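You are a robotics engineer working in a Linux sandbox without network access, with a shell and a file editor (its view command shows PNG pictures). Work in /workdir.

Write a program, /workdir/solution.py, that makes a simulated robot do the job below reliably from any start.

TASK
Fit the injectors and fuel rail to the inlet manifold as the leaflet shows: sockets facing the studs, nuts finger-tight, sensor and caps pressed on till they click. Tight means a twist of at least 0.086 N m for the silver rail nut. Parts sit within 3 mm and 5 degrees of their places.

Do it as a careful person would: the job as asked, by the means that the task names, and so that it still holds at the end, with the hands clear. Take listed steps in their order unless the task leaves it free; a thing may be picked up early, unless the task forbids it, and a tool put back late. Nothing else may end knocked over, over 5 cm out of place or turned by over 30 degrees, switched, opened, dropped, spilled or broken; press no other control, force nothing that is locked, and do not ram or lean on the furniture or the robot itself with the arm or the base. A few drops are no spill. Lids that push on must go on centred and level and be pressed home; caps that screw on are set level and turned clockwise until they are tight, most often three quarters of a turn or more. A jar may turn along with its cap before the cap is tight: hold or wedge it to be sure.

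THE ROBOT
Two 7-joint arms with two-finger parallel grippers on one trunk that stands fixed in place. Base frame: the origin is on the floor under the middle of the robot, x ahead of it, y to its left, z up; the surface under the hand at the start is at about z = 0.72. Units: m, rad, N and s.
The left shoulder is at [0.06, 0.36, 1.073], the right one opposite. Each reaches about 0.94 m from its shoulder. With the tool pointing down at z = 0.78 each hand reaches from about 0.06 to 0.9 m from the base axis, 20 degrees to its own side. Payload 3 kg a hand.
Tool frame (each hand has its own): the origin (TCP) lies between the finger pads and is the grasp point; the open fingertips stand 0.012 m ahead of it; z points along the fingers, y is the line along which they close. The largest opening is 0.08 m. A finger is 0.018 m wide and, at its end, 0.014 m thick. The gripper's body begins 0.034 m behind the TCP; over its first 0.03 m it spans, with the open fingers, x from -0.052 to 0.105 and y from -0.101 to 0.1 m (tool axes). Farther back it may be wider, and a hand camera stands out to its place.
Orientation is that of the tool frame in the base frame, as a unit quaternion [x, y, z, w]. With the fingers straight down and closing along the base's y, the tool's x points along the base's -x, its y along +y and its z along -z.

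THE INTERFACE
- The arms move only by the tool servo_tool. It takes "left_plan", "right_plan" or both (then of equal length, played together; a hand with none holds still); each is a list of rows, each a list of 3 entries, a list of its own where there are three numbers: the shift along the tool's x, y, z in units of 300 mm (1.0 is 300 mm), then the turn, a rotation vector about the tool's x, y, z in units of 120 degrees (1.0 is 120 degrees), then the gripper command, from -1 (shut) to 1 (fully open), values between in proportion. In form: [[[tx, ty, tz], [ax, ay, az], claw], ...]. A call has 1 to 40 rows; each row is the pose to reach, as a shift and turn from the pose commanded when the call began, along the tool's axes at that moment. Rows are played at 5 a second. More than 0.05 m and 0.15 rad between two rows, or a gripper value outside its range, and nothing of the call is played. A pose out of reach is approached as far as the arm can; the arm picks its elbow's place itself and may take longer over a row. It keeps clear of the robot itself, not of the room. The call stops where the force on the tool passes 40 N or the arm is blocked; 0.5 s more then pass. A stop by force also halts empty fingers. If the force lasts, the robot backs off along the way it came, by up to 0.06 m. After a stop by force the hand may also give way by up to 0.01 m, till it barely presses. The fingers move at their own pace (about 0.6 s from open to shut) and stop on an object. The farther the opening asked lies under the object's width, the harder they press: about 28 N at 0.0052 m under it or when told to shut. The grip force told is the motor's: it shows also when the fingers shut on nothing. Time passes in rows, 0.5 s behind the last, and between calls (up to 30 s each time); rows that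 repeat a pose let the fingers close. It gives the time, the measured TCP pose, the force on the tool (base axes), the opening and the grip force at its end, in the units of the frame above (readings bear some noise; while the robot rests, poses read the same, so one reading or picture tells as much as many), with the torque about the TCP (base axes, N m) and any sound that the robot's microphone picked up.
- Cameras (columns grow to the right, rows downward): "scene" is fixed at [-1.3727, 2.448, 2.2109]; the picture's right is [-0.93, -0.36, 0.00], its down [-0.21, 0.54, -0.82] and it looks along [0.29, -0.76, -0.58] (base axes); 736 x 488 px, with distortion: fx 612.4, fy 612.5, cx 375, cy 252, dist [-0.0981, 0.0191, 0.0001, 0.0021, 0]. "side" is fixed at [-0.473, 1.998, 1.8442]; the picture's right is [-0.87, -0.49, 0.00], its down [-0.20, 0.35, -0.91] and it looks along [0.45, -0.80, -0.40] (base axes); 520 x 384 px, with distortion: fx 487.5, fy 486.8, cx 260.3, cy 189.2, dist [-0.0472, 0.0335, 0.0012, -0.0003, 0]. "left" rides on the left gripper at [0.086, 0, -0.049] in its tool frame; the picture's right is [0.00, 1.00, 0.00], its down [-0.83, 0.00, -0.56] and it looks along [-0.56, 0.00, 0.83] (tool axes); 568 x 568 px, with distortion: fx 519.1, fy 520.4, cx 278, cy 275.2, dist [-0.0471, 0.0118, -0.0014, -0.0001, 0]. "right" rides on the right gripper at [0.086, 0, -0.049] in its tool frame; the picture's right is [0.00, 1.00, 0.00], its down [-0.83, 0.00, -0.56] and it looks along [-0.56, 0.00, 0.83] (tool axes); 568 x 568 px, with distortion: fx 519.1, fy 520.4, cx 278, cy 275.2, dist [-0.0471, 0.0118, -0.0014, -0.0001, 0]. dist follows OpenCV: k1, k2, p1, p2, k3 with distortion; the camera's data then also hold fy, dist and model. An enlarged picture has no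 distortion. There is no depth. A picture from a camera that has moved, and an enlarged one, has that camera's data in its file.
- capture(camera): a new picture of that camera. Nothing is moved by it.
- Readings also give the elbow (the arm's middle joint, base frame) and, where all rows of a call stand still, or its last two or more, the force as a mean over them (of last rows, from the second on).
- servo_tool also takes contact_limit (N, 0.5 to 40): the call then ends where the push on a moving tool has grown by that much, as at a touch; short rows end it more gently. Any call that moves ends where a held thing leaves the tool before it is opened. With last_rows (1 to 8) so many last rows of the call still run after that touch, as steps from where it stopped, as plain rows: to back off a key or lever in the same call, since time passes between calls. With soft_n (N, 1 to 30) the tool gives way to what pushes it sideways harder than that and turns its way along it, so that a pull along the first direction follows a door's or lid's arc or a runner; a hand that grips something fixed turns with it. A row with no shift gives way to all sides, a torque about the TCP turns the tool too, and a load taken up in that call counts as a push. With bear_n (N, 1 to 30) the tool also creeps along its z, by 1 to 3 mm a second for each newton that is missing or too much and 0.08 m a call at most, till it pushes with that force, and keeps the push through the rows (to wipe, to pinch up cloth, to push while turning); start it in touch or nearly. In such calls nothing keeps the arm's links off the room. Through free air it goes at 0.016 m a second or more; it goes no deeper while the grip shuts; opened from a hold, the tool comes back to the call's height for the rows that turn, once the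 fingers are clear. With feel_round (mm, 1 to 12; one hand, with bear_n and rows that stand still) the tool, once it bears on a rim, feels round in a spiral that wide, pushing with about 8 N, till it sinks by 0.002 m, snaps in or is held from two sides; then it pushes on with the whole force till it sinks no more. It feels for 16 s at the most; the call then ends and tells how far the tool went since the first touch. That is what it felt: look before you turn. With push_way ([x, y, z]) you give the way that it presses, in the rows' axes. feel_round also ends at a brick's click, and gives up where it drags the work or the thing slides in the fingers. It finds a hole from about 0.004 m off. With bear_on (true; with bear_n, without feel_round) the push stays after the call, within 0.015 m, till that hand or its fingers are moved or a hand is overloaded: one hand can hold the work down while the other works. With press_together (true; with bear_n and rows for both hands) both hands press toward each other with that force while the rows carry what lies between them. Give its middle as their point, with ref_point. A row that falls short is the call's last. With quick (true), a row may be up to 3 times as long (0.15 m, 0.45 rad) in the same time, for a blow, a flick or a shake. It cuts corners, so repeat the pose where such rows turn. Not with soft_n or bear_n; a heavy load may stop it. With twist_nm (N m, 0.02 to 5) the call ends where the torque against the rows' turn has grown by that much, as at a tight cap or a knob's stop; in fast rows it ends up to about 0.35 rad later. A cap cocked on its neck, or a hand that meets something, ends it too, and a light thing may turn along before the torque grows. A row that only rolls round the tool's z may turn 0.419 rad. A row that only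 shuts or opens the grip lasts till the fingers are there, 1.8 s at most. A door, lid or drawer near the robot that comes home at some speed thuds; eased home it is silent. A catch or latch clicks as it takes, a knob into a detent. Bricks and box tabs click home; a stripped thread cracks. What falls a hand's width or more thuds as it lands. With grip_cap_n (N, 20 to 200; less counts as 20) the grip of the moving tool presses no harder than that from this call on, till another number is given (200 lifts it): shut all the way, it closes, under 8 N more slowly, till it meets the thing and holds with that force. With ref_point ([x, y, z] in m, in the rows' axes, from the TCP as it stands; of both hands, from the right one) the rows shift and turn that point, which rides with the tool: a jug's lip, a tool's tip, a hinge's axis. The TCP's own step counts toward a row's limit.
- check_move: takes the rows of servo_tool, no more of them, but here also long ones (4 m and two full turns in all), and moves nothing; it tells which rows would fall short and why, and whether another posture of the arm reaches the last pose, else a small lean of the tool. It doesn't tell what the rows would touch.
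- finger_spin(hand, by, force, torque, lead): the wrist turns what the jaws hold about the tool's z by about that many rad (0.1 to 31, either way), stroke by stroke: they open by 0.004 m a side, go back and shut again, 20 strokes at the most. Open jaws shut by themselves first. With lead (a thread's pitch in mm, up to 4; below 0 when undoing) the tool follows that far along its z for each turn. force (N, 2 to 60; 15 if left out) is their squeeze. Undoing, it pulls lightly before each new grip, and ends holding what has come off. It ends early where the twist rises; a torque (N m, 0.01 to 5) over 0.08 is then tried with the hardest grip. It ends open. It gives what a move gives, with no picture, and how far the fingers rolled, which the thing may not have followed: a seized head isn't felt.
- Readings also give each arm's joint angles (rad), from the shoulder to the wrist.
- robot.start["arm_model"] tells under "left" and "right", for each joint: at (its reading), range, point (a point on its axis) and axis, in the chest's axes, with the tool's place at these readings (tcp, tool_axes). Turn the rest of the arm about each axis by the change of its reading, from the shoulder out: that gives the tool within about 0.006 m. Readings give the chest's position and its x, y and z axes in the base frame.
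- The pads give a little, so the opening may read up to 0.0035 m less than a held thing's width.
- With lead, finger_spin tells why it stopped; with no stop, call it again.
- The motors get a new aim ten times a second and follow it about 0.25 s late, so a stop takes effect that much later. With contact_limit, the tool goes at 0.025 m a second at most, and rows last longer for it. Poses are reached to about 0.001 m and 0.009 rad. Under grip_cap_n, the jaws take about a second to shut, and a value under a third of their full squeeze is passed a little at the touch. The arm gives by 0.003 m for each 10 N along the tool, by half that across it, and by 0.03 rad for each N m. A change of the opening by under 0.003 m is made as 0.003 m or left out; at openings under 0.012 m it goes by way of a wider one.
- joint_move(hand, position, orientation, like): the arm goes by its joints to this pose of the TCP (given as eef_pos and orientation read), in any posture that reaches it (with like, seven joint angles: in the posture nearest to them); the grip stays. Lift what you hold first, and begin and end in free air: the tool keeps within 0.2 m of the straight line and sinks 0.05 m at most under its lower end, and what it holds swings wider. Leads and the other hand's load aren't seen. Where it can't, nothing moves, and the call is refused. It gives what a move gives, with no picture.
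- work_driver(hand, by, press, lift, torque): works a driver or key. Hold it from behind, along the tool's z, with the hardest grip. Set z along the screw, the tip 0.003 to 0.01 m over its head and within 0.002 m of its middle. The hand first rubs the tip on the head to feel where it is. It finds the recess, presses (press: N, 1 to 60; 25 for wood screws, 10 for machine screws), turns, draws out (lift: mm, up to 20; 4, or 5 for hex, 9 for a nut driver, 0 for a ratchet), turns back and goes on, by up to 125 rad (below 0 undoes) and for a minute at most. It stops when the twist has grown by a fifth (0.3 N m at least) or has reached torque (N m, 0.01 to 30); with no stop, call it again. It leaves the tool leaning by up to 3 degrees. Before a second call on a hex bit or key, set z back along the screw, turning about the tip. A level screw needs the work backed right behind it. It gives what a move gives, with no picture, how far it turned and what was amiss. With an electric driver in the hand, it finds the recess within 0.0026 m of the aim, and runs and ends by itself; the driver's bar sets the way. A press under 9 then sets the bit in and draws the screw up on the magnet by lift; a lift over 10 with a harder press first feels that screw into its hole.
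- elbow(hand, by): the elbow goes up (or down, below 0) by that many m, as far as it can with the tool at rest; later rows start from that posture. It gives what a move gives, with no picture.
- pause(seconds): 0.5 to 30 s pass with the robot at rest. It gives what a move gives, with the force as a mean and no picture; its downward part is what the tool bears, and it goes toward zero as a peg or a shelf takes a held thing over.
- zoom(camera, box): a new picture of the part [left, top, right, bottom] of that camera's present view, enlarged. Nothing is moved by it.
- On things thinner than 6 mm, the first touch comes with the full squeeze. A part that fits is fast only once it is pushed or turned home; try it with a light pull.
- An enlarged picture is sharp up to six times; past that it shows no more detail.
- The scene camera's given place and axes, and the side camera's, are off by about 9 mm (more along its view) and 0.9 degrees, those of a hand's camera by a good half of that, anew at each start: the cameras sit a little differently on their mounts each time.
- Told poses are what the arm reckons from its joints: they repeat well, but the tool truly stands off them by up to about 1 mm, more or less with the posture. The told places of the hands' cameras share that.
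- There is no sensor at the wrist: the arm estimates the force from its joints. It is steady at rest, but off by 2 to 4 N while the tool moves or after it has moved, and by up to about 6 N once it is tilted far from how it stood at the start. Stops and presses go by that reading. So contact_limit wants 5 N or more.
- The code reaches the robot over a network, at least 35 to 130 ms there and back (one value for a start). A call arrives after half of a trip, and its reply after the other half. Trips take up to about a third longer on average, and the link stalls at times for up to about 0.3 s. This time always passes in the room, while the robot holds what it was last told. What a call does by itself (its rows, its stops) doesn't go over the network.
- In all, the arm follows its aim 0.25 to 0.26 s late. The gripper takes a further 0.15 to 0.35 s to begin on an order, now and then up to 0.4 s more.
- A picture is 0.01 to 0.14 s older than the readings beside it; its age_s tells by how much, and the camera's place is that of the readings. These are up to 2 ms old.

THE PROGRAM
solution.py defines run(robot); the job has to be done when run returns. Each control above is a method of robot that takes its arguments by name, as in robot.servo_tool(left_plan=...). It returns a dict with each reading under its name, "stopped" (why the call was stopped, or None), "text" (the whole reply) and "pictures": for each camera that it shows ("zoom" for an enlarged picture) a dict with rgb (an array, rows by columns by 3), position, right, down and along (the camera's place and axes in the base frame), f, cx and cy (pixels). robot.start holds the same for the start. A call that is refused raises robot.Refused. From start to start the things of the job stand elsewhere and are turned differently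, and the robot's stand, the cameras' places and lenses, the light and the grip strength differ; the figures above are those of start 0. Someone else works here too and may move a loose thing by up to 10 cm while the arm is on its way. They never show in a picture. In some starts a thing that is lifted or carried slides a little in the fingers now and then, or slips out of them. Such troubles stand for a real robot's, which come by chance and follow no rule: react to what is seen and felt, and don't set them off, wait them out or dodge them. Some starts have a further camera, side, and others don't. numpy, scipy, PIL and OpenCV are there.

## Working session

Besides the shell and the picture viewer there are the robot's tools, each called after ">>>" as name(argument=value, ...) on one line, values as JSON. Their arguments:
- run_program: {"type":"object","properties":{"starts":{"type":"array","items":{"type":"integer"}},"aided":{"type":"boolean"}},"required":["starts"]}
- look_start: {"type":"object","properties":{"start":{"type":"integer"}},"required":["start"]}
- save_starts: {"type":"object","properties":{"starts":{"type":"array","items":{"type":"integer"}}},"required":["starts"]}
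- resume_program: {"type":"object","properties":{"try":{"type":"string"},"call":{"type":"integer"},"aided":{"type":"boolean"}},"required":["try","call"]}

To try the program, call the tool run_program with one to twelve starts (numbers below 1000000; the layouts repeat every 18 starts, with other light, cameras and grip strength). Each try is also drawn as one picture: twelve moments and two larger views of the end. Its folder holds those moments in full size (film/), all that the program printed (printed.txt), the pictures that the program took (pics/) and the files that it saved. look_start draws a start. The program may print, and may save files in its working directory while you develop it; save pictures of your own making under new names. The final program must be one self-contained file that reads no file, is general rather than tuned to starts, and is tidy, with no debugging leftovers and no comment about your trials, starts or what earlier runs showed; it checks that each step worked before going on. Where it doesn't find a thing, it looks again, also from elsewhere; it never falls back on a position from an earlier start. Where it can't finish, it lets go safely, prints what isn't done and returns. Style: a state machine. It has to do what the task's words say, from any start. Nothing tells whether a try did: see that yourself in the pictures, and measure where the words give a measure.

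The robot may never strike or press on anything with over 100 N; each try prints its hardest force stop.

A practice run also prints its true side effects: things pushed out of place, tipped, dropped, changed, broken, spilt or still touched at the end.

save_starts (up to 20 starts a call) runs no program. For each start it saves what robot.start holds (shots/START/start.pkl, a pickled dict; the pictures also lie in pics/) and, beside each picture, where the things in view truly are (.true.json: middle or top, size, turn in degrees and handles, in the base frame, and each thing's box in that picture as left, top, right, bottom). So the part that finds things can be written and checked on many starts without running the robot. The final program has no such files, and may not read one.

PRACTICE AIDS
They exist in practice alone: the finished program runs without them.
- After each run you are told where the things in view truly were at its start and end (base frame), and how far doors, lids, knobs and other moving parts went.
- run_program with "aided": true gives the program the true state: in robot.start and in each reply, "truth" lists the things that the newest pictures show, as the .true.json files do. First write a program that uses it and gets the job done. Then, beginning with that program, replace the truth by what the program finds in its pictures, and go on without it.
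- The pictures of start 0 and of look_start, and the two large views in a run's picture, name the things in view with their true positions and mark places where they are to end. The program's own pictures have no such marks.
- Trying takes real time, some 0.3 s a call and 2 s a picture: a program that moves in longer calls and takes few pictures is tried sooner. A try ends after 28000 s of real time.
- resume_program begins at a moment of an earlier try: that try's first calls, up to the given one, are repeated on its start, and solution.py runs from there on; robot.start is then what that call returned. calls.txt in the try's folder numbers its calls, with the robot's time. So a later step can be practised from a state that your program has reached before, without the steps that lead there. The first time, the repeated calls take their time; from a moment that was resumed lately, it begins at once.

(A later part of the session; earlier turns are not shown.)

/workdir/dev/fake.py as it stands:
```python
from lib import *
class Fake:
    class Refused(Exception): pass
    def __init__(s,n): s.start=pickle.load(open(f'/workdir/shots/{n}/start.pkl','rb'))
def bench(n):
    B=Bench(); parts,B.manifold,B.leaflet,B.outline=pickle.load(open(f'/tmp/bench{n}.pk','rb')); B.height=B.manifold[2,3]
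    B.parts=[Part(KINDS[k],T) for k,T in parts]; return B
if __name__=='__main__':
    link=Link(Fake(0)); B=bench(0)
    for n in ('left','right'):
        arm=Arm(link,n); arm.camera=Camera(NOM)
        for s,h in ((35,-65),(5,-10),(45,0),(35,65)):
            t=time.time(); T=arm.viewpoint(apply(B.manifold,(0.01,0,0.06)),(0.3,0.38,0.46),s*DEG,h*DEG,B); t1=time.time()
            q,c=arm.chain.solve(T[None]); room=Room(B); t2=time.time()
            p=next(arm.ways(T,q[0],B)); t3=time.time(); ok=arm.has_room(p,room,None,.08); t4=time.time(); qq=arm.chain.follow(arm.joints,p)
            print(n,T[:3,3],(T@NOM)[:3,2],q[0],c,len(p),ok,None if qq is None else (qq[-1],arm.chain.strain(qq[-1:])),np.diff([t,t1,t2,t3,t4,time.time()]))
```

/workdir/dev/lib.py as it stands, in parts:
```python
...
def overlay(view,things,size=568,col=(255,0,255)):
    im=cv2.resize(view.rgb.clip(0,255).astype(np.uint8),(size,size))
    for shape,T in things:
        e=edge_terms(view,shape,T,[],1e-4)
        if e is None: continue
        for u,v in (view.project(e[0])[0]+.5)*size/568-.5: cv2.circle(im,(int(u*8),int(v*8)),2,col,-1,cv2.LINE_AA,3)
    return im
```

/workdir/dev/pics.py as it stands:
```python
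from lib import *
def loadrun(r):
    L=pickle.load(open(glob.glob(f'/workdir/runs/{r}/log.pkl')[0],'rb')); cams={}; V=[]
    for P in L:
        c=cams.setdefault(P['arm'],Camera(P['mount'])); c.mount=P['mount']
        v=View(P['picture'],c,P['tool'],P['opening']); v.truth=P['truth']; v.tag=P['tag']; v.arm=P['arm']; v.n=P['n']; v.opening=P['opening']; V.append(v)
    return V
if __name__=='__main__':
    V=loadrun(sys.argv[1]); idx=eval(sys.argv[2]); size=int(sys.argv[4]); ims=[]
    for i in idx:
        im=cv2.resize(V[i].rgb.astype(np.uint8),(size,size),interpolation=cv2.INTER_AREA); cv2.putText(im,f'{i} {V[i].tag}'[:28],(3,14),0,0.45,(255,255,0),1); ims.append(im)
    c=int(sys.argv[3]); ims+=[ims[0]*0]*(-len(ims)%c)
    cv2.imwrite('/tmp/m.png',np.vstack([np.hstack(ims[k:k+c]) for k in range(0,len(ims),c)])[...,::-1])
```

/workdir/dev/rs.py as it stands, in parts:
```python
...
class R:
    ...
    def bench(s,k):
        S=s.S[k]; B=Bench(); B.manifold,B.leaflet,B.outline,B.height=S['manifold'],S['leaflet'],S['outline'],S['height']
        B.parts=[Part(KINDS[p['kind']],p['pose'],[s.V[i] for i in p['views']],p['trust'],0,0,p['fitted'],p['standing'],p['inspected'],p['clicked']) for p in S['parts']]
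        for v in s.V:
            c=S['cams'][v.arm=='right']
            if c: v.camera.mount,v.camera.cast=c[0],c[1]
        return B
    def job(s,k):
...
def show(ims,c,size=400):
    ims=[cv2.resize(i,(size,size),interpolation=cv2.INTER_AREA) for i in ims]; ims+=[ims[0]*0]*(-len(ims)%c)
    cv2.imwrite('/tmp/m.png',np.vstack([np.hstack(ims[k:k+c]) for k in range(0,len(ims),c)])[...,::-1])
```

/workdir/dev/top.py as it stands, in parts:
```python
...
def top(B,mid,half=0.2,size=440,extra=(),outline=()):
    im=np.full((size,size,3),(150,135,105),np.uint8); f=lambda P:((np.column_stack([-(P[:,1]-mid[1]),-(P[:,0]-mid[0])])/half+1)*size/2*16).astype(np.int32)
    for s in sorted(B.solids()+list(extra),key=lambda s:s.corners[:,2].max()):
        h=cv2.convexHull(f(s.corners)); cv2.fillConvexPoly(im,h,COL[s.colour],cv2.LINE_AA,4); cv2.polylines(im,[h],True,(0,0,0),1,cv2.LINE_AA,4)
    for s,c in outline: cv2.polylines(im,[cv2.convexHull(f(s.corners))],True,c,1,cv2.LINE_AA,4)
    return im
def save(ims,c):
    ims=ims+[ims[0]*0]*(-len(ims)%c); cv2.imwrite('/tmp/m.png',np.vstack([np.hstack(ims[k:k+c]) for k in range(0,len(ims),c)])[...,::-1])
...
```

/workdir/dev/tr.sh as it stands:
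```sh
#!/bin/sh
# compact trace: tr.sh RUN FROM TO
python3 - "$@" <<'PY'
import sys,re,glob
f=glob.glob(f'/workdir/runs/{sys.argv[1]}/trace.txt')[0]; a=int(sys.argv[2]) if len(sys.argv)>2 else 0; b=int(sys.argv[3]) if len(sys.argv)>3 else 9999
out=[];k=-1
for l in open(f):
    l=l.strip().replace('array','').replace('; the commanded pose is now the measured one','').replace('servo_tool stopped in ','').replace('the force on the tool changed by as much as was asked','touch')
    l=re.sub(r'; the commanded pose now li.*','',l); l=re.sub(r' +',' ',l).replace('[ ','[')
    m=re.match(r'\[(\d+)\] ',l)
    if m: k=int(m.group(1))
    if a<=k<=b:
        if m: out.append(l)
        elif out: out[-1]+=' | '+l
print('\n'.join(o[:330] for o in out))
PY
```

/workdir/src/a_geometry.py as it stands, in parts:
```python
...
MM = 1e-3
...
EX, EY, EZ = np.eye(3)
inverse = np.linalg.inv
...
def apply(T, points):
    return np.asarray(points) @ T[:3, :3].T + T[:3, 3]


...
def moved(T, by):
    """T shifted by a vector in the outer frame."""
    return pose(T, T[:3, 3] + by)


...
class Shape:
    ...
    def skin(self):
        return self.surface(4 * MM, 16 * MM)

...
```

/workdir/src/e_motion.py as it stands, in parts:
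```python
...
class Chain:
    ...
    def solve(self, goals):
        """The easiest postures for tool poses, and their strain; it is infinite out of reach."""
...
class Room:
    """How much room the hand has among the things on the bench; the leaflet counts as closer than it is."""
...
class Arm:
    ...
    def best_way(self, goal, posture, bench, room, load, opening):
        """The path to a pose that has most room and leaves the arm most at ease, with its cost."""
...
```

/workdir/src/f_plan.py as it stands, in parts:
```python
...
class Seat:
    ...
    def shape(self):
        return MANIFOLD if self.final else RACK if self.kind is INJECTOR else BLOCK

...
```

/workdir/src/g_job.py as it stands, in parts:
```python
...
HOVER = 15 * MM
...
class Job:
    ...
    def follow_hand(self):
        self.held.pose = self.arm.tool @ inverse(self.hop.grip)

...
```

>>> run_program(starts=[1,3,4,10,13,7,14,16], aided=true)

```text
start 1: the program ran to its end; ended at 1324 s after 553 calls; force stops 1, the hardest at 40 N; side effects: none; picture: runs/020_start1/film.png
truly, at the start (base frame, m): injector seal middle [0.734, 0.302, 0.726], turned 134.0 degrees; fuel injector middle [0.478, 0.269, 0.728], turned -31.0 degrees; injector seal middle [0.769, 0.23, 0.726], turned 174.0 degrees; fuel injector middle [0.732, 0.143, 0.728], turned 41.0 degrees; injector seal middle [0.441, 0.184, 0.726], turned -57.0 degrees; fuel injector middle [0.409, 0.107, 0.728], turned -75.0 degrees; rail spacer middle [0.54, -0.415, 0.735], turned -35.0 degrees; rail spacer middle [0.49, 0.057, 0.735], turned -137.0 degrees; fuel rail middle [0.673, -0.227, 0.74], turned 131.0 degrees; silver rail nut middle [0.537, -0.35, 0.725], turned 153.0 degrees; silver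 rail nut middle [0.475, -0.169, 0.725], turned -27.0 degrees; air sensor middle [0.397, 0.343, 0.731], turned 21.0 degrees; yellow vacuum cap middle [0.609, -0.431, 0.728], turned -168.0 degrees; red valve cap middle [0.531, 0.186, 0.728], turned -86.0 degrees
truly, at the end (base frame, m): injector seal middle [0.578, -0.098, 0.782], turned -98.0 degrees; fuel injector middle [0.572, -0.02, 0.804], turned -89.0 degrees; injector seal middle [0.578, 0.058, 0.782], turned -135.0 degrees; fuel injector middle [0.571, -0.098, 0.804], turned -89.0 degrees; injector seal middle [0.578, -0.019, 0.782], turned -101.0 degrees; fuel injector middle [0.572, 0.058, 0.804], turned -88.0 degrees; rail spacer middle [0.537, 0.02, 0.843], turned 53.0 degrees; rail spacer middle [0.538, -0.059, 0.843], turned -140.0 degrees; fuel rail middle [0.559, -0.009, 0.854], turned -90.0 degrees; silver rail nut middle [0.538, 0.019, 0.868], turned 119.0 degrees; silver rail nut middle [0.538, -0.059, 0.868], turned -44.0 degrees; air sensor middle [0.646, 0.04, 0.802], turned -90.0 degrees; yellow vacuum cap middle [0.653, -0.08, 0.801], turned -82.0 degrees; red valve cap middle [0.579, -0.108, 0.871], turned -96.0 degrees
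Trouble in carry: test: the held thing left the tool
Trouble in carry: test: the held thing left the tool
Trouble in carry: test: the held thing left the tool
Trouble in carry: test: the held thing left the tool
Trouble in carry: test: the held thing left the tool
Trouble in carry: test: the held thing left the tool
Trouble in carry: test: the held thing left the tool
Trouble in carry: test: the held thing left the tool
Trouble in carry: test: the held thing left the tool
Trouble in carry: test: the held thing left the tool
Trouble in carry: test: the held thing left the tool
Trouble in carry: test: the held thing left the tool
The job is done.

start 3: the program ran to its end; ended at 1449 s after 620 calls; force stops 1, the hardest at 40 N; side effects: none; picture: runs/020_start3/film.png
truly, at the start (base frame, m): injector seal middle [0.474, 0.424, 0.726], turned 42.0 degrees; fuel injector middle [0.451, 0.308, 0.728], turned -15.0 degrees; injector seal middle [0.674, 0.313, 0.726], turned 12.0 degrees; fuel injector middle [0.732, 0.321, 0.728], turned 33.0 degrees; injector seal middle [0.712, 0.42, 0.726], turned -113.0 degrees; fuel injector middle [0.465, 0.197, 0.728], turned -164.0 degrees; rail spacer middle [0.576, -0.161, 0.735], turned 30.0 degrees; rail spacer middle [0.724, 0.168, 0.735], turned -23.0 degrees; fuel rail middle [0.741, -0.119, 0.74], turned 94.0 degrees; silver rail nut middle [0.666, -0.195, 0.725], turned -78.0 degrees; silver rail nut middle [0.664, -0.093, 0.725], turned 61.0 degrees; air sensor middle [0.543, 0.278, 0.731], turned 17.0 degrees; yellow vacuum cap middle [0.579, -0.279, 0.728], turned -20.0 degrees; red valve cap middle [0.736, 0.542, 0.728], turned -22.0 degrees
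truly, at the end (base frame, m): injector seal middle [0.578, 0.158, 0.782], turned 168.0 degrees; fuel injector middle [0.572, 0.002, 0.804], turned -90.0 degrees; injector seal middle [0.578, 0.002, 0.782], turned 122.0 degrees; fuel injector middle [0.571, 0.08, 0.804], turned -90.0 degrees; injector seal middle [0.578, 0.08, 0.782], turned -79.0 degrees; fuel injector middle [0.571, 0.158, 0.804], turned -90.0 degrees; rail spacer middle [0.538, 0.119, 0.843], turned -23.0 degrees; fuel rail middle [0.558, 0.091, 0.854], turned -90.0 degrees; silver rail nut middle [0.538, 0.041, 0.868], turned -121.0 degrees; silver rail nut middle [0.538, 0.119, 0.868], turned 101.0 degrees; air sensor middle [0.646, 0.14, 0.802], turned -90.0 degrees; yellow vacuum cap middle [0.653, 0.02, 0.801], turned -82.0 degrees; red valve cap middle [0.578, -0.008, 0.871], turned -63.0 degrees
Trouble in carry: stopped in row 7 (right hand): the held thing left the tool; the commanded pose is now the measured one
Trouble in carry: stopped in row 6 (left hand): the held thing left the tool; the commanded pose is now the measured one
The job is done.

start 4: the program ran to its end; ended at 1634 s after 680 calls; force stops 0; side effects: none; picture: runs/020_start4/film.png
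truly, at the start (base frame, m): injector seal middle [0.503, 0.64, 0.726], turned -172.0 degrees; fuel injector middle [0.361, 0.405, 0.728], turned -176.0 degrees; injector seal middle [0.504, 0.547, 0.726], turned -74.0 degrees; fuel injector middle [0.588, 0.335, 0.728], turned -90.0 degrees; injector seal middle [0.73, 0.463, 0.726], turned -143.0 degrees; fuel injector middle [0.435, 0.199, 0.728], turned 2.0 degrees; rail spacer middle [0.668, 0.016, 0.735], turned -82.0 degrees; rail spacer middle [0.473, -0.002, 0.735], turned 48.0 degrees; fuel rail middle [0.724, -0.177, 0.74], turned 75.0 degrees; silver rail nut middle [0.566, -0.085, 0.725], turned 177.0 degrees; silver rail nut middle [0.508, -0.166, 0.725], turned -168.0 degrees; air sensor middle [0.369, 0.288, 0.731], turned 157.0 degrees; yellow vacuum cap middle [0.608, -0.294, 0.728], turned -26.0 degrees; red valve cap middle [0.444, 0.543, 0.728], turned -14.0 degrees
truly, at the end (base frame, m): injector seal middle [0.578, 0.18, 0.782], turned -161.0 degrees; fuel injector middle [0.571, 0.18, 0.804], turned -90.0 degrees; injector seal middle [0.578, 0.102, 0.782], turned -90.0 degrees; fuel injector middle [0.571, 0.102, 0.804], turned -90.0 degrees; injector seal middle [0.578, 0.258, 0.782], turned -141.0 degrees; fuel injector middle [0.572, 0.258, 0.804], turned -90.0 degrees; fuel rail middle [0.558, 0.191, 0.854], turned -90.0 degrees; air sensor middle [0.646, 0.24, 0.802], turned -90.0 degrees; red valve cap middle [0.578, 0.092, 0.871], turned 92.0 degrees
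Trouble in carry: test: dropped
Trouble in carry: test: dropped
Trouble in carry: test: dropped
Trouble in carry: test: dropped
Trouble in carry: test: dropped
Trouble in carry: test: dropped
The injector has not stayed in its place
Trouble in carry: test: dropped
Trouble in carry: test: dropped
Trouble in carry: test: dropped
Trouble in carry: test: dropped
Trouble in carry: test: dropped
Trouble in carry: test: dropped
Trouble in carry: test: dropped
Trouble in carry: test: dropped
Trouble in carry: test: dropped
Trouble in carry: test: dropped
The job is done.

start 10: the program ran to its end; ended at 1160 s after 483 calls; force stops 0; side effects: none; picture: runs/020_start10/film.png
truly, at the start (base frame, m): injector seal middle [0.711, 0.133, 0.726], turned 138.0 degrees; fuel injector middle [0.559, 0.266, 0.728], turned 174.0 degrees; injector seal middle [0.723, 0.188, 0.726], turned -75.0 degrees; fuel injector middle [0.67, 0.503, 0.728], turned -179.0 degrees; injector seal middle [0.716, 0.262, 0.726], turned -150.0 degrees; fuel injector middle [0.609, 0.183, 0.728], turned -87.0 degrees; rail spacer middle [0.515, -0.272, 0.735], turned 108.0 degrees; rail spacer middle [0.433, -0.126, 0.735], turned -142.0 degrees; fuel rail middle [0.608, -0.249, 0.74], turned -90.0 degrees; silver rail nut middle [0.769, -0.266, 0.725], turned -43.0 degrees; silver rail nut middle [0.749, -0.211, 0.725], turned 170.0 degrees; air sensor middle [0.435, 0.115, 0.731], turned -51.0 degrees; yellow vacuum cap middle [0.452, -0.182, 0.728], turned -93.0 degrees; red valve cap middle [0.433, 0.236, 0.728], turned 162.0 degrees
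truly, at the end (base frame, m): injector seal middle [0.578, 0.03, 0.782], turned 169.0 degrees; fuel injector middle [0.571, 0.03, 0.804], turned -90.0 degrees; injector seal middle [0.578, -0.048, 0.782], turned -15.0 degrees; fuel injector middle [0.571, 0.108, 0.804], turned -90.0 degrees; injector seal middle [0.578, 0.108, 0.782], turned -131.0 degrees; fuel injector middle [0.571, -0.047, 0.804], turned -90.0 degrees; rail spacer middle [0.538, 0.07, 0.843], turned 117.0 degrees; rail spacer middle [0.538, -0.009, 0.843], turned 38.0 degrees; fuel rail middle [0.558, 0.042, 0.854], turned -90.0 degrees; silver rail nut middle [0.538, 0.069, 0.868], turned 0.0 degrees; silver rail nut middle [0.538, -0.009, 0.868], turned 150.0 degrees; air sensor middle [0.646, 0.09, 0.802], turned -90.0 degrees; yellow vacuum cap middle [0.653, -0.03, 0.801], turned -169.0 degrees; red valve cap middle [0.578, -0.057, 0.871], turned 160.0 degrees
Trouble in approach: stopped in row 12 (right hand): the arm was blocked (forearm on something outside); the commanded pose is now the measured one
Trouble in pick: the grip on the rail nut is wrong
Trouble in approach: there is no free way
The job is done.

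start 13: the program ran to its end; ended at 1432 s after 586 calls; force stops 0; side effects: none; picture: runs/020_start13/film.png
truly, at the start (base frame, m): injector seal middle [0.434, 0.448, 0.726], turned 19.0 degrees; fuel injector middle [0.688, 0.6, 0.728], turned -89.0 degrees; injector seal middle [0.658, 0.354, 0.726], turned -168.0 degrees; fuel injector middle [0.48, 0.597, 0.728], turned 47.0 degrees; injector seal middle [0.386, 0.336, 0.726], turned -147.0 degrees; fuel injector middle [0.465, 0.137, 0.728], turned 62.0 degrees; rail spacer middle [0.626, -0.037, 0.735], turned 7.0 degrees; fuel rail middle [0.743, -0.267, 0.74], turned 5.0 degrees; silver rail nut middle [0.795, -0.152, 0.725], turned 125.0 degrees; air sensor middle [0.557, 0.405, 0.731], turned 113.0 degrees; red valve cap middle [0.696, 0.38, 0.728], turned 14.0 degrees
truly, at the end (base frame, m): injector seal middle [0.578, 0.208, 0.782], turned 29.0 degrees; fuel injector middle [0.571, 0.131, 0.804], turned -102.0 degrees; injector seal middle [0.578, 0.052, 0.782], turned 157.0 degrees; fuel injector middle [0.571, 0.209, 0.804], turned -101.0 degrees; injector seal middle [0.578, 0.13, 0.782], turned -180.0 degrees; fuel injector middle [0.571, 0.052, 0.804], turned -90.0 degrees; fuel rail middle [0.559, 0.141, 0.854], turned -90.0 degrees; air sensor middle [0.646, 0.19, 0.802], turned -90.0 degrees; red valve cap middle [0.579, 0.042, 0.871], turned 116.0 degrees
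Trouble in carry: test: the held thing left the tool
Trouble in carry: test: the held thing left the tool
Trouble in carry: the injector has slipped out
Trouble in carry: stopped in row 8 (left hand): the held thing left the tool; the commanded pose is now the measured one
Trouble in carry: test: the held thing left the tool
Trouble in carry: test: the held thing left the tool
Trouble in carry: test: the held thing left the tool
Trouble in pick: the fingers have met something
Trouble in carry: test: the held thing left the tool
Trouble in carry: test: the held thing left the tool
Trouble in carry: test: the held thing left the tool
The job is done.

start 7: the program ran to its end; ended at 371 s after 196 calls; force stops 0; side effects: none; picture: runs/020_start7/film.png
truly, at the start (base frame, m): injector seal middle [0.452, 0.113, 0.726], turned -170.0 degrees; fuel injector middle [0.658, 0.191, 0.728], turned -81.0 degrees; injector seal middle [0.64, 0.522, 0.726], turned 14.0 degrees; fuel injector middle [0.553, 0.406, 0.728], turned 9.0 degrees; injector seal middle [0.506, 0.152, 0.726], turned -112.0 degrees; fuel injector middle [0.608, -0.092, 0.734], turned -57.0 degrees; rail spacer middle [0.555, 0.193, 0.735], turned -131.0 degrees; rail spacer middle [0.446, 0.054, 0.735], turned 11.0 degrees; fuel rail middle [0.6, -0.238, 0.74], turned 146.0 degrees; silver rail nut middle [0.758, -0.221, 0.725], turned -113.0 degrees; silver rail nut middle [0.652, -0.411, 0.725], turned 63.0 degrees; air sensor middle [0.743, 0.377, 0.731], turned 117.0 degrees; yellow vacuum cap middle [0.482, -0.016, 0.728], turned 114.0 degrees; red valve cap middle [0.511, 0.384, 0.728], turned 130.0 degrees; leaflet middle [0.91, -0.033, 0.853], turned -87.0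 degrees
truly, at the end (base frame, m): injector seal middle [0.628, -0.048, 0.782], turned -180.0 degrees; fuel injector middle [0.621, -0.048, 0.804], turned -90.0 degrees; injector seal middle [0.628, 0.109, 0.782], turned 30.0 degrees; fuel injector middle [0.621, 0.03, 0.804], turned -90.0 degrees; injector seal middle [0.628, 0.03, 0.782], turned -99.0 degrees; fuel injector middle [0.756, 0.083, 0.728], turned 155.0 degrees; rail spacer middle [0.555, 0.193, 0.735], turned -131.0 degrees; rail spacer middle [0.446, 0.054, 0.735], turned 11.0 degrees; fuel rail middle [0.6, -0.238, 0.74], turned 146.0 degrees; silver rail nut middle [0.758, -0.221, 0.725], turned -113.0 degrees; silver rail nut middle [0.652, -0.411, 0.725], turned 63.0 degrees; air sensor middle [0.743, 0.377, 0.731], turned 117.0 degrees; yellow vacuum cap middle [0.482, -0.016, 0.728], turned 114.0 degrees; red valve cap middle [0.511, 0.384, 0.728], turned 130.0 degrees
Trouble in carry: stopped in row 9 (left hand): the held thing left the tool; the commanded pose is now the measured one
No grip reaches one injector
Not done: 1 x injector, 2 x spacer, 1 x fuel rail, 2 x rail nut, 1 x red cap, 1 x yellow cap, 1 x air sensor

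start 14: the program ran to its end; ended at 194 s after 97 calls; force stops 0; side effects: none; picture: runs/020_start14/film.png
truly, at the start (base frame, m): injector seal middle [0.449, 0.33, 0.726], turned 163.0 degrees; fuel injector middle [0.667, 0.285, 0.728], turned -84.0 degrees; injector seal middle [0.683, 0.583, 0.726], turned 42.0 degrees; fuel injector middle [0.493, 0.261, 0.728], turned 82.0 degrees; injector seal middle [0.885, 0.451, 0.726], turned -50.0 degrees; fuel injector middle [0.487, 0.095, 0.728], turned 40.0 degrees; rail spacer middle [0.634, -0.091, 0.735], turned -41.0 degrees; rail spacer middle [0.765, 0.056, 0.735], turned -114.0 degrees; fuel rail middle [0.755, -0.198, 0.74], turned 108.0 degrees; silver rail nut middle [0.521, -0.325, 0.725], turned -66.0 degrees; silver rail nut middle [0.66, -0.329, 0.725], turned 151.0 degrees; air sensor middle [0.807, 0.552, 0.731], turned -34.0 degrees
truly, at the end (base frame, m): injector seal middle [0.628, 0.053, 0.782], turned -132.0 degrees; fuel injector middle [0.667, 0.285, 0.728], turned -84.0 degrees; injector seal middle [0.612, 0.158, 0.735], turned -91.0 degrees; fuel injector middle [0.493, 0.261, 0.728], turned 82.0 degrees; injector seal middle [0.628, 0.13, 0.782], turned -165.0 degrees; fuel injector middle [0.487, 0.095, 0.728], turned 40.0 degrees; rail spacer middle [0.765, 0.056, 0.735], turned -114.0 degrees; fuel rail middle [0.755, -0.198, 0.74], turned 108.0 degrees; silver rail nut middle [0.521, -0.325, 0.725], turned -66.0 degrees; silver rail nut middle [0.66, -0.329, 0.725], turned 151.0 degrees; air sensor middle [0.807, 0.552, 0.731], turned -34.0 degrees
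Trouble in carry: stopped in row 14 (left hand): the held thing left the tool; the commanded pose is now the measured one
No grip reaches one seal
Not done: 1 x seal, 3 x injector, 2 x spacer, 1 x fuel rail, 2 x rail nut, 1 x red cap, 1 x yellow cap, 1 x air sensor

start 16: the program ran to its end; ended at 987 s after 380 calls; force stops 0; side effects: none; picture: runs/020_start16/film.png
truly, at the start (base frame, m): injector seal middle [0.516, 0.035, 0.726], turned -66.0 degrees; fuel injector middle [0.681, 0.604, 0.728], turned -1.0 degrees; injector seal middle [0.791, 0.427, 0.726], turned 145.0 degrees; fuel injector middle [0.553, 0.412, 0.728], turned 96.0 degrees; injector seal middle [0.585, 0.357, 0.726], turned -157.0 degrees; fuel injector middle [0.557, 0.51, 0.728], turned 59.0 degrees; rail spacer middle [0.383, 0.026, 0.735], turned 137.0 degrees; rail spacer middle [0.67, -0.359, 0.735], turned -120.0 degrees; fuel rail middle [0.719, -0.213, 0.74], turned -97.0 degrees; silver rail nut middle [0.52, -0.05, 0.725], turned 99.0 degrees; silver rail nut middle [0.457, -0.036, 0.725], turned -126.0 degrees; air sensor middle [0.754, 0.489, 0.731], turned -136.0 degrees; yellow vacuum cap middle [0.571, -0.145, 0.728], turned -74.0 degrees; red valve cap middle [0.535, 0.089, 0.728], turned 57.0 degrees; leaflet middle [0.882, 0.176, 0.853], turned -88.0 degrees
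truly, at the end (base frame, m): injector seal middle [0.628, 0.002, 0.782], turned -82.0 degrees; fuel injector middle [0.621, 0.158, 0.804], turned -90.0 degrees; injector seal middle [0.628, 0.158, 0.782], turned 70.0 degrees; fuel injector middle [0.622, 0.002, 0.804], turned -90.0 degrees; injector seal middle [0.628, 0.08, 0.782], turned -160.0 degrees; fuel injector middle [0.621, 0.08, 0.804], turned -90.0 degrees; rail spacer middle [0.588, 0.041, 0.843], turned 129.0 degrees; rail spacer middle [0.589, 0.119, 0.843], turned -103.0 degrees; fuel rail middle [0.609, 0.091, 0.854], turned -90.0 degrees; silver rail nut middle [0.588, 0.119, 0.868], turned 90.0 degrees; silver rail nut middle [0.588, 0.041, 0.868], turned -135.0 degrees; air sensor middle [0.696, 0.14, 0.802], turned -89.0 degrees; yellow vacuum cap middle [0.703, 0.02, 0.801], turned -74.0 degrees; red valve cap middle [0.628, -0.008, 0.871], turned 56.0 degrees
Trouble in carry: stopped (left hand): the held thing left the tool; the commanded pose is now the measured one
The job is done.
```

```bash
cd /workdir; cat dev/top.py; dev/tr.sh 020_start7 | tail -16 | cut -c1-250; dev/tr.sh 020_start14 | tail -14 | cut -c1-250; cat > /tmp/a.py <<'E'
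from rs import *
ims=[]
for run in ('020_start7','020_start14'):
    r=R(run); B=r.bench(len(r.S)-1)
    ims+=[overlay(v,[(p.kind.shape,p.pose) for p in B.parts if not p.fitted]) for v in r.V[-3:]]
show(ims,3,480)
E
./py /tmp/a.py
```

```text
from fake import *
COL={NOTHING:(0,0,0),GREEN:(0,160,0),BLUE:(40,80,255),RED:(220,0,0),YELLOW:(220,190,0),BLACK:(20,20,20),GREY:(130,130,130),METAL:(200,200,210),PLATE:(60,80,120),WOOD:(190,140,80),PAPER:(255,255,255),None:(255,0,255)}
def top(B,mid,half=0.2,size=440,extra=(),outline=()):
    im=np.full((size,size,3),(150,135,105),np.uint8); f=lambda P:((np.column_stack([-(P[:,1]-mid[1]),-(P[:,0]-mid[0])])/half+1)*size/2*16).astype(np.int32)
    for s in sorted(B.solids()+list(extra),key=lambda s:s.corners[:,2].max()):
        h=cv2.convexHull(f(s.corners)); cv2.fillConvexPoly(im,h,COL[s.colour],cv2.LINE_AA,4); cv2.polylines(im,[h],True,(0,0,0),1,cv2.LINE_AA,4)
    for s,c in outline: cv2.polylines(im,[cv2.convexHull(f(s.corners))],True,c,1,cv2.LINE_AA,4)
    return im
def save(ims,c):
    ims=ims+[ims[0]*0]*(-len(ims)%c); cv2.imwrite('/tmp/m.png',np.vstack([np.hstack(ims[k:k+c]) for k in range(0,len(ims),c)])[...,::-1])
if __name__=='__main__':
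    ims=[]
    for n,(x,y) in ((0,(-96,95)),(9,(0,160)),(5,(232,341)),(11,(0,0)),(12,(120,0)),(17,(0,0))):
        B=bench(n); im=top(B,apply(B.manifold,(x*MM,y*MM,0))); cv2.putText(im,str(n),(5,25),0,0.9,(255,255,255),2); ims.append(im)
        print(n,B.manifold[:2,3],[((apply(inverse(B.manifold),p.point)*1e3).round().tolist(),p.pose[:3,2].round(2).tolist(),p.pose[:3,0].round(2).tolist()) for p in B.loose(INJECTOR if n!=12 else SEAL)])
    save(ims,3)
[63] t314 c163 p42 choose | l injector at [-44 416 9] -> holder(35, 325) c6.8 th80 pick11 tip55 w30+14
[64] t314 c163 p42 approach | refit (([4.2, 10.1, -0. ]), '0 deg', 'sharp 0.60') | l injector at [-40 426 9] -> holder(35, 325) c4.1 th80 pick11 tip55 w30+14
[65] t318 c165 p43 approach | refit (([0.1, -0. , 0.1]), '0 deg', 'sharp 0.59') | l injector at [-40 426 9] -> holder(35, 325) c3.9 th80 pick11 tip55 w30+14
[66] t319 c167 p44 pick
[67] t327 c172 p44 carry | in_hand truth-guess [-0.4 -0.3 -1.5] truth-fit [-0.8 -0.3 -0.4] tilt 1 fit 1 yaw -33.0 | slide [0.7 0.7 -0.9] [3.1 1.2 -0.3] drift [0.9 0.4 0.1] open 29.1
[68] t332 c174 p45 insert | left 0.3
[69] t336 c176 p45 release
[70] t339 c179 p45 choose | l injector at [35 325 59] -> SEAT c1.4 th0 pick0 tip53 w17+14
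[71] t339 c179 p45 approach | refit (([1.6, 1.1, -0. ]), '0 deg', 'sharp 0.64') | l injector at [37 326 59] -> SEAT c1.1 th0 pick0 tip53 w17+14
[72] t344 c181 p46 pick
[73] t352 c186 p46 carry | in_hand truth-guess [-1.1 -0.4 0.7] truth-fit [-0.8 -0.2 0.1] tilt 0 fit 0 yaw -89.0 | slide [-0.5 0.1 0.6] [-0.1 0.3 0.7] drift [0.3 -0. 0.1] open 16.0
[74] t356 c188 p47 insert | left 0.1
[75] t360 c190 p47 release
[76] t364 c193 p47 check | near_seat 1 injector (([0.2, 0.2, -0.4]), ([-0. , 0.1, -0. ]))
[77] t364 c194 p48 choose
[78] t364 c194 p48 give_up | END t 370.6 real 348
[23] t140 c67 p25 approach | refit (([0.2, -0.2, -0.1]), '28 deg', 'sharp 0.86') | l seal at [257 320 6] -> spot[0.54 -0.09] c3.1 th36 pick36 tip9 w19+14
[24] t147 c69 p26 pick
[25] t155 c74 p26 carry | in_hand truth-guess [0.1 0.3 0.2] truth-fit [-0.2 0.4 -0.8] tilt 1 fit 0 yaw -144.0 | slide [-0.5 0.2 0.9] [-0. 0.2 -0.1] drift [0. 0. 0.] open 15.3
[26] t163 c76 p27 put_down | 77 row 6 (left hand): touch
[27] t165 c77 p27 release
[28] t168 c80 p27 choose | l seal at [-89 -220 6] -> SEAT c3.6 th0 pick0 tip7 w19+14
[29] t168 c80 p27 approach | refit (([0.8, 0.6, 0.1]), '6 deg', 'sharp 0.83') | l seal at [-88 -220 6] -> SEAT c3.4 th0 pick0 tip7 w19+14
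[30] t170 c82 p28 pick
[31] t178 c87 p28 carry | in_hand truth-guess [-0.2 -0.2 -1.2] truth-fit [-0.1 -0. -0.2] tilt 1 fit 0 yaw -165.0 | slide [-0.2 0.2 -1.1] [-0. 0.1 -0.1] drift [0.1 -0.6 0.1] open 15.1
[32] t181 c89 p29 insert | 91 row 4 (left hand): touch | left -0.2
[33] t184 c91 p29 release
[34] t188 c94 p29 check | near_seat 1 seal (([0.4, -0.2, -0.6]), ([0.5, 0.1, 0. ]))
[35] t188 c95 p30 choose
[36] t188 c95 p30 give_up | END t 193.8 real 207
```

View /tmp/m.png

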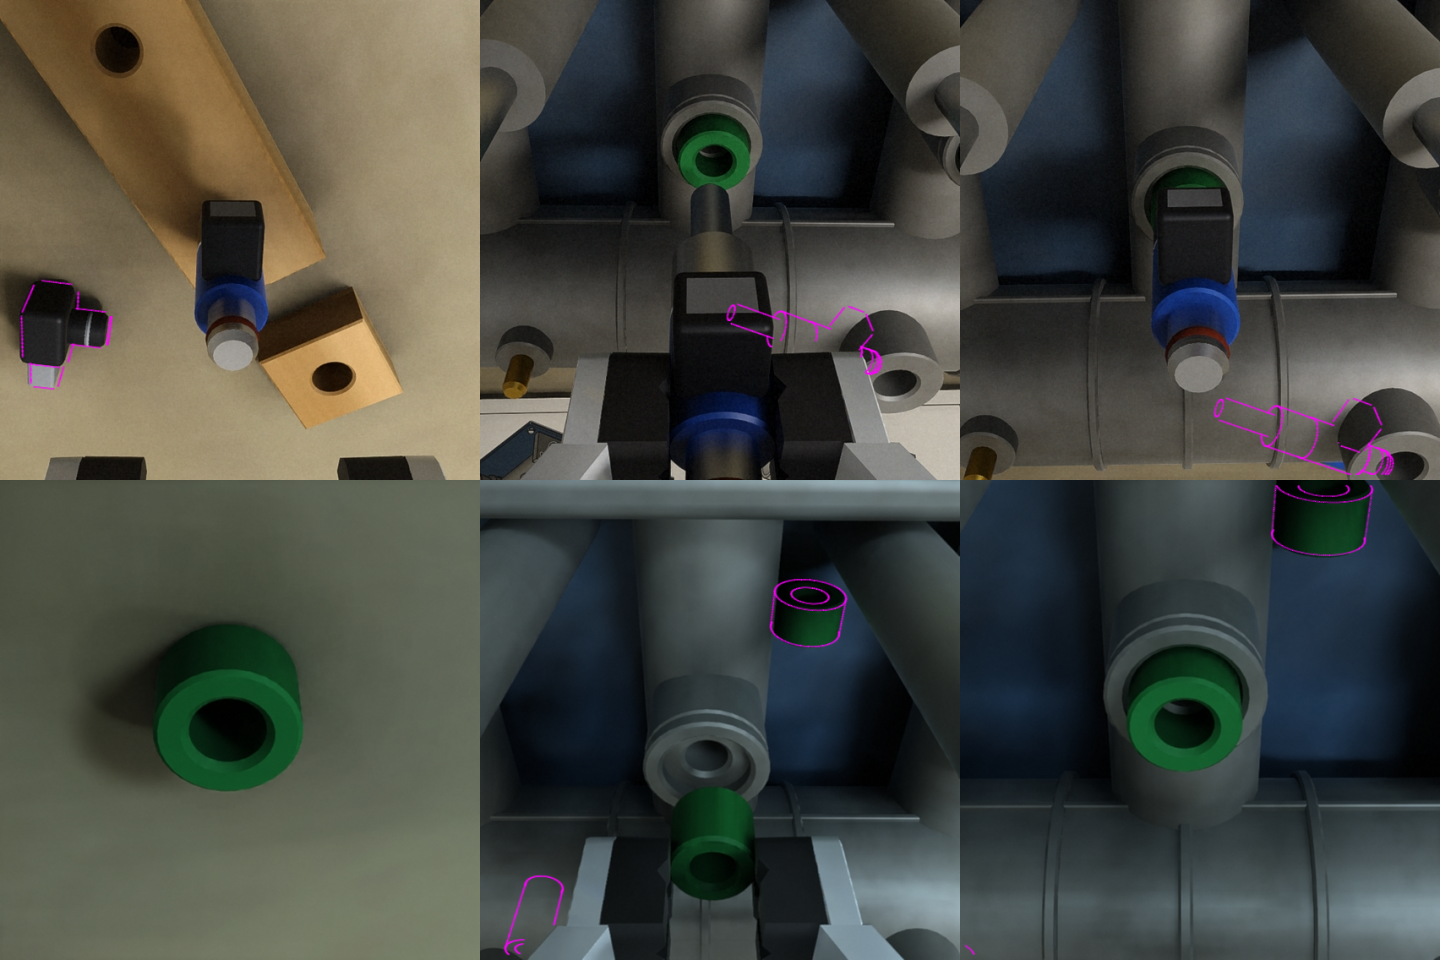

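```bash
cd /workdir; dev/tr.sh 020_start7 | grep -B3 -A6 "left the tool" | cut -c1-230; dev/tr.sh 020_start14 | grep -B3 -A5 "left the tool" | cut -c1-230; cat > /tmp/a.py <<'E'
from rs import *
from top import top,save
import re
ims=[]
for run in ('020_start7','020_start14'):
    r=R(run); k=[i for i,S in enumerate(r.S) if S['state']=='recover'][0]; job=r.job(k-1); hop,arm,B=job.hop,job.arm,job.bench; job.follow_hand(); part=job.held
    goal=moved(hop.target@hop.grip,((hop.seat.way*MM if hop.seat else 0)+HOVER)*EZ); room=Room(B,part); load=apply(inverse(arm.tool)@part.pose,part.kind.shape.skin[::3])
    (q,),(s0,)=arm.chain.solve(goal[None]); st,berth,path=arm.best_way(goal,q,B,room,load,arm.opening)
    stop=r.job(k).arm.tool; E=r.bench(len(r.S)-1); mid=apply(B.manifold,(0,0.1,0))
    im=top(E,mid,0.35,700); f=lambda P:((np.array([-(P[1]-mid[1]),-(P[0]-mid[0])])/0.35+1)*350).astype(int)
    for T in path: cv2.circle(im,tuple(f(T[:3,3])),3,(255,0,0),-1); cv2.putText(im,'%.0f'%((T[2,3]-B.height)*1e3),tuple(f(T[:3,3])+4),0,.35,(255,255,0))
    cv2.circle(im,tuple(f(stop[:3,3])),6,(0,255,255),2); ims.append(im)
save(ims,2)
E
./py /tmp/a.py
```

```text
[50] t266 c146 p36 choose | l injector at [35 270 59] -> SEAT c2.1 th0 pick0 tip53 w17+14
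[51] t266 c146 p36 approach | refit (([1.6, 0. , 0.3]), '0 deg', 'sharp 0.65') | l injector at [37 270 59] -> SEAT c1.8 th0 pick0 tip53 w17+14
[52] t271 c148 p37 pick
[53] t279 c153 p37 carry | 154 row 9 (left hand): the held thing left the tool ['heard: thud'] | TROUBLE stopped in row 9 (left hand): the held thing left the tool
[54] t282 c154 p37 recover
[55] t282 c155 p38 search | missing {}
[56] t286 c157 p39 choose
[57] t286 c157 p39 inspect | refit (([-0.1, 0.4, 1. ]), '0 deg', 'sharp 0.43')
[58] t296 c161 p41 choose
[59] t296 c161 p41 extract | cpu 9.9
[2] t47 c34 p16 choose | l seal at [56 452 6] -> SEAT c3.7 th0 pick0 tip7 w19+14
[3] t47 c34 p16 approach | refit (([1.2, -0.2, 0.1]), '0 deg', 'sharp 0.86') | l seal at [57 452 6] -> SEAT c3.7 th0 pick0 tip7 w19+14
[4] t65 c36 p17 pick
[5] t73 c41 p17 carry | 42 row 14 (left hand): the held thing left the tool | TROUBLE stopped in row 14 (left hand): the held thing left the tool
[6] t77 c42 p17 recover
[7] t79 c44 p18 search | missing {}
[8] t79 c44 p18 choose
[9] t79 c44 p18 inspect | refit None
[10] t89 c48 p20 search | missing {}
```

View /tmp/m.png

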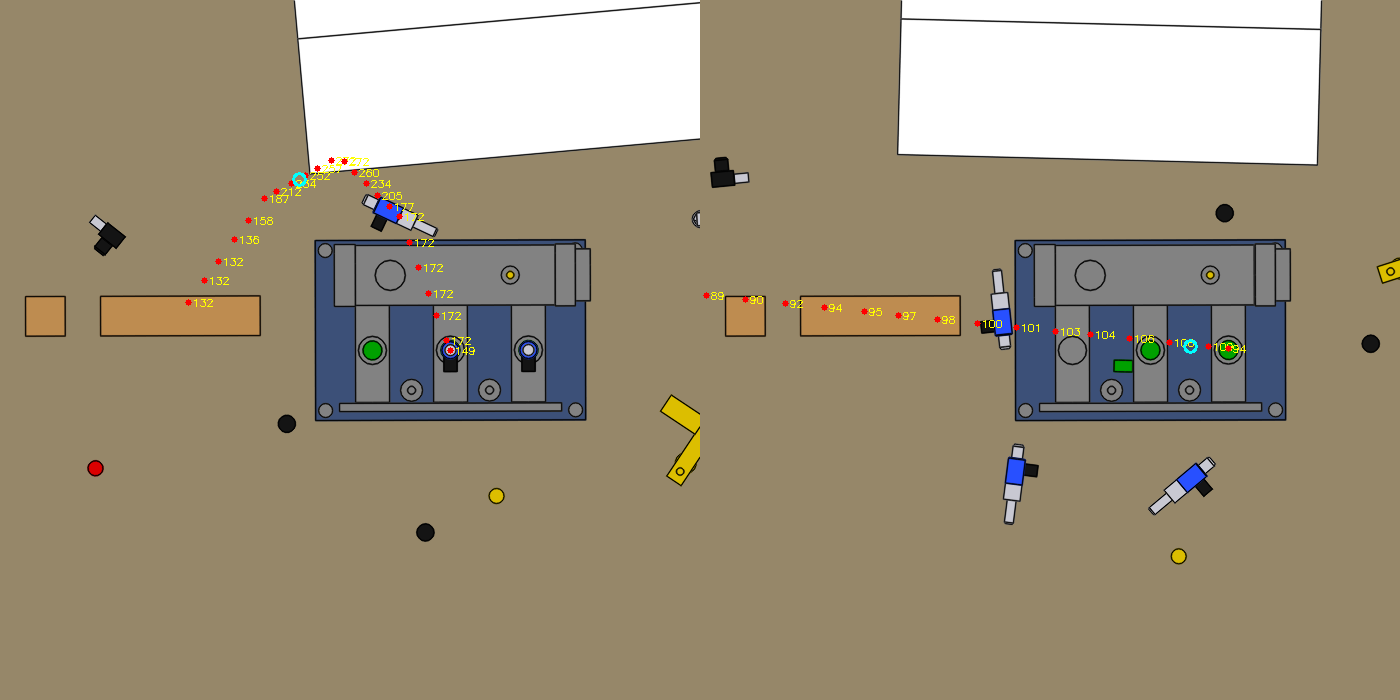

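```bash
cd /workdir; cat > /tmp/a.py <<'E'
from rs import *
r=R('020_start13'); last=None
for i,v in enumerate(r.V):
    y=sorted((round(t['centre'][1],2),t['yaw']) for t in v.truth or [] if t['name']=='fuel injector' and abs(t['centre'][2]-.804)<.003 and abs(t['centre'][0]-.571)<.003)
    if y and y!=last: print(i,v.n,v.tag,y); last=y
E
./py /tmp/a.py; dev/tr.sh 020_start13 | grep -E "review|DROP|TROUBLE|SEAT" | cut -c1-200 | grep -v "approach | refit" | sed -n 12,60p
```

```text
33 140 check [(0.05, -90.0)]
50 204 check [(0.05, -90.0), (0.13, -90.0)]
55 236 check [(0.05, -90.0), (0.13, -90.0), (0.21, -90.0)]
79 319 recover [(0.05, -91.0), (0.13, -102.0), (0.21, -101.0)]
89 355 check [(0.05, -90.0), (0.13, -102.0), (0.21, -101.0)]
[93] t465 c251 p59 choose | l spacer at [48 -167 15] -> SEAT c1.5 th12 pick12 tip14 w17+14
[96] t478 c258 p60 carry | 260 servo_tool ['heard: thud'] | DROP at [-100 -38 183] [0.48 0.09 0.9 ] | TROUBLE test: the held thing left the tool
[99] t486 c263 p61 choose | r spacer at [-119 -85 15] -> SEAT c1.2 th0 pick0 tip14 w17+14
[102] t503 c271 p62 carry | DROP at [-129 8 121] [0.45 0.14 0.84] | TROUBLE test: the held thing left the tool
[105] t510 c276 p63 choose | r spacer at [-135 -22 15] -> SEAT c1.1 th0 pick0 tip14 w17+14
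[113] t531 c291 p66 review | near_seat 2 injector (([-0. , -0. , -0.8]), ([-0.2, 0.3, -0.5])) | near_seat 2 injector (([0.2, 0.5, -0.8]), ([0.4, -0. , -0.2])) | near_seat 2 injector (([0.3, 0.4, -0.4]
[114] t543 c306 p78 choose | r fuel rail at [174 -376 20] -> SEAT c2.6 th0 pick0 tip15 w19+14
[117] t564 c314 p79 carry | DROP at [0 1 173] [0.58 0.13 0.89] | TROUBLE test: the held thing left the tool
[120] t574 c319 p80 choose | l fuel rail at [28 -59 88] -> SEAT c6.9 th10 pick48 tip22 w20+14
[125] t604 c326 p82 pick | 329 row 4 (left hand): touch | TROUBLE the fingers have met something
[130] t620 c335 p85 choose | r fuel rail at [36 -82 52] -> SEAT c9.9 th54 pick42 tip21 w20+14
[137] t681 c360 p92 choose | r rail nut at [217 -282 6] -> SEAT c2.1 th0 pick0 tip3 w13+14
[145] t872 c382 p95 choose | l rail nut at [-120 -359 7] -> SEAT c2.9 th0 pick0 tip3 w13+14
[153] t1058 c404 p98 choose | l red cap at [118 250 9] -> SEAT c1.5 th0 pick0 tip5 w15+14
[156] t1071 c411 p99 carry | 413 servo_tool ['heard: thud'] | DROP at [92 -50 160] [0.67 0.08 0.88] | TROUBLE test: the held thing left the tool
[174] t1176 c451 p107 choose | r red cap at [-8 -220 8] -> SEAT c6.3 th70 pick20 tip13 w15+14
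[182] t1200 c468 p111 choose | l yellow cap at [-78 -284 9] -> SEAT c1.5 th12 pick12 tip8 w15+14
[185] t1219 c476 p112 carry | DROP at [76 -60 118] [0.65 0.07 0.84] | TROUBLE test: the held thing left the tool
[197] t1278 c499 p117 choose | r yellow cap at [-38 -220 8] -> SEAT c7.9 th63 pick27 tip13 w15+14
[207] t1328 c522 p121 carry | DROP at [-50 268 49] [0.53 0.4 0.77] | TROUBLE test: the held thing left the tool
[222] t1384 c554 p126 choose | l air sensor at [35 405 28] -> SEAT c3.0 th0 pick0 tip18 w22+14
[230] t1415 c571 p129 review | near_seat 2 rail nut (([0.3, 0.2, -0.5]), ([0.4, -0.1, 28.3])) | near_seat 2 rail nut (([0.1, -0.3, 0.3]), ([0.4, 0.1, 13.4])) | near_seat 2 red cap (([1. , -0. , 0.1]),
```

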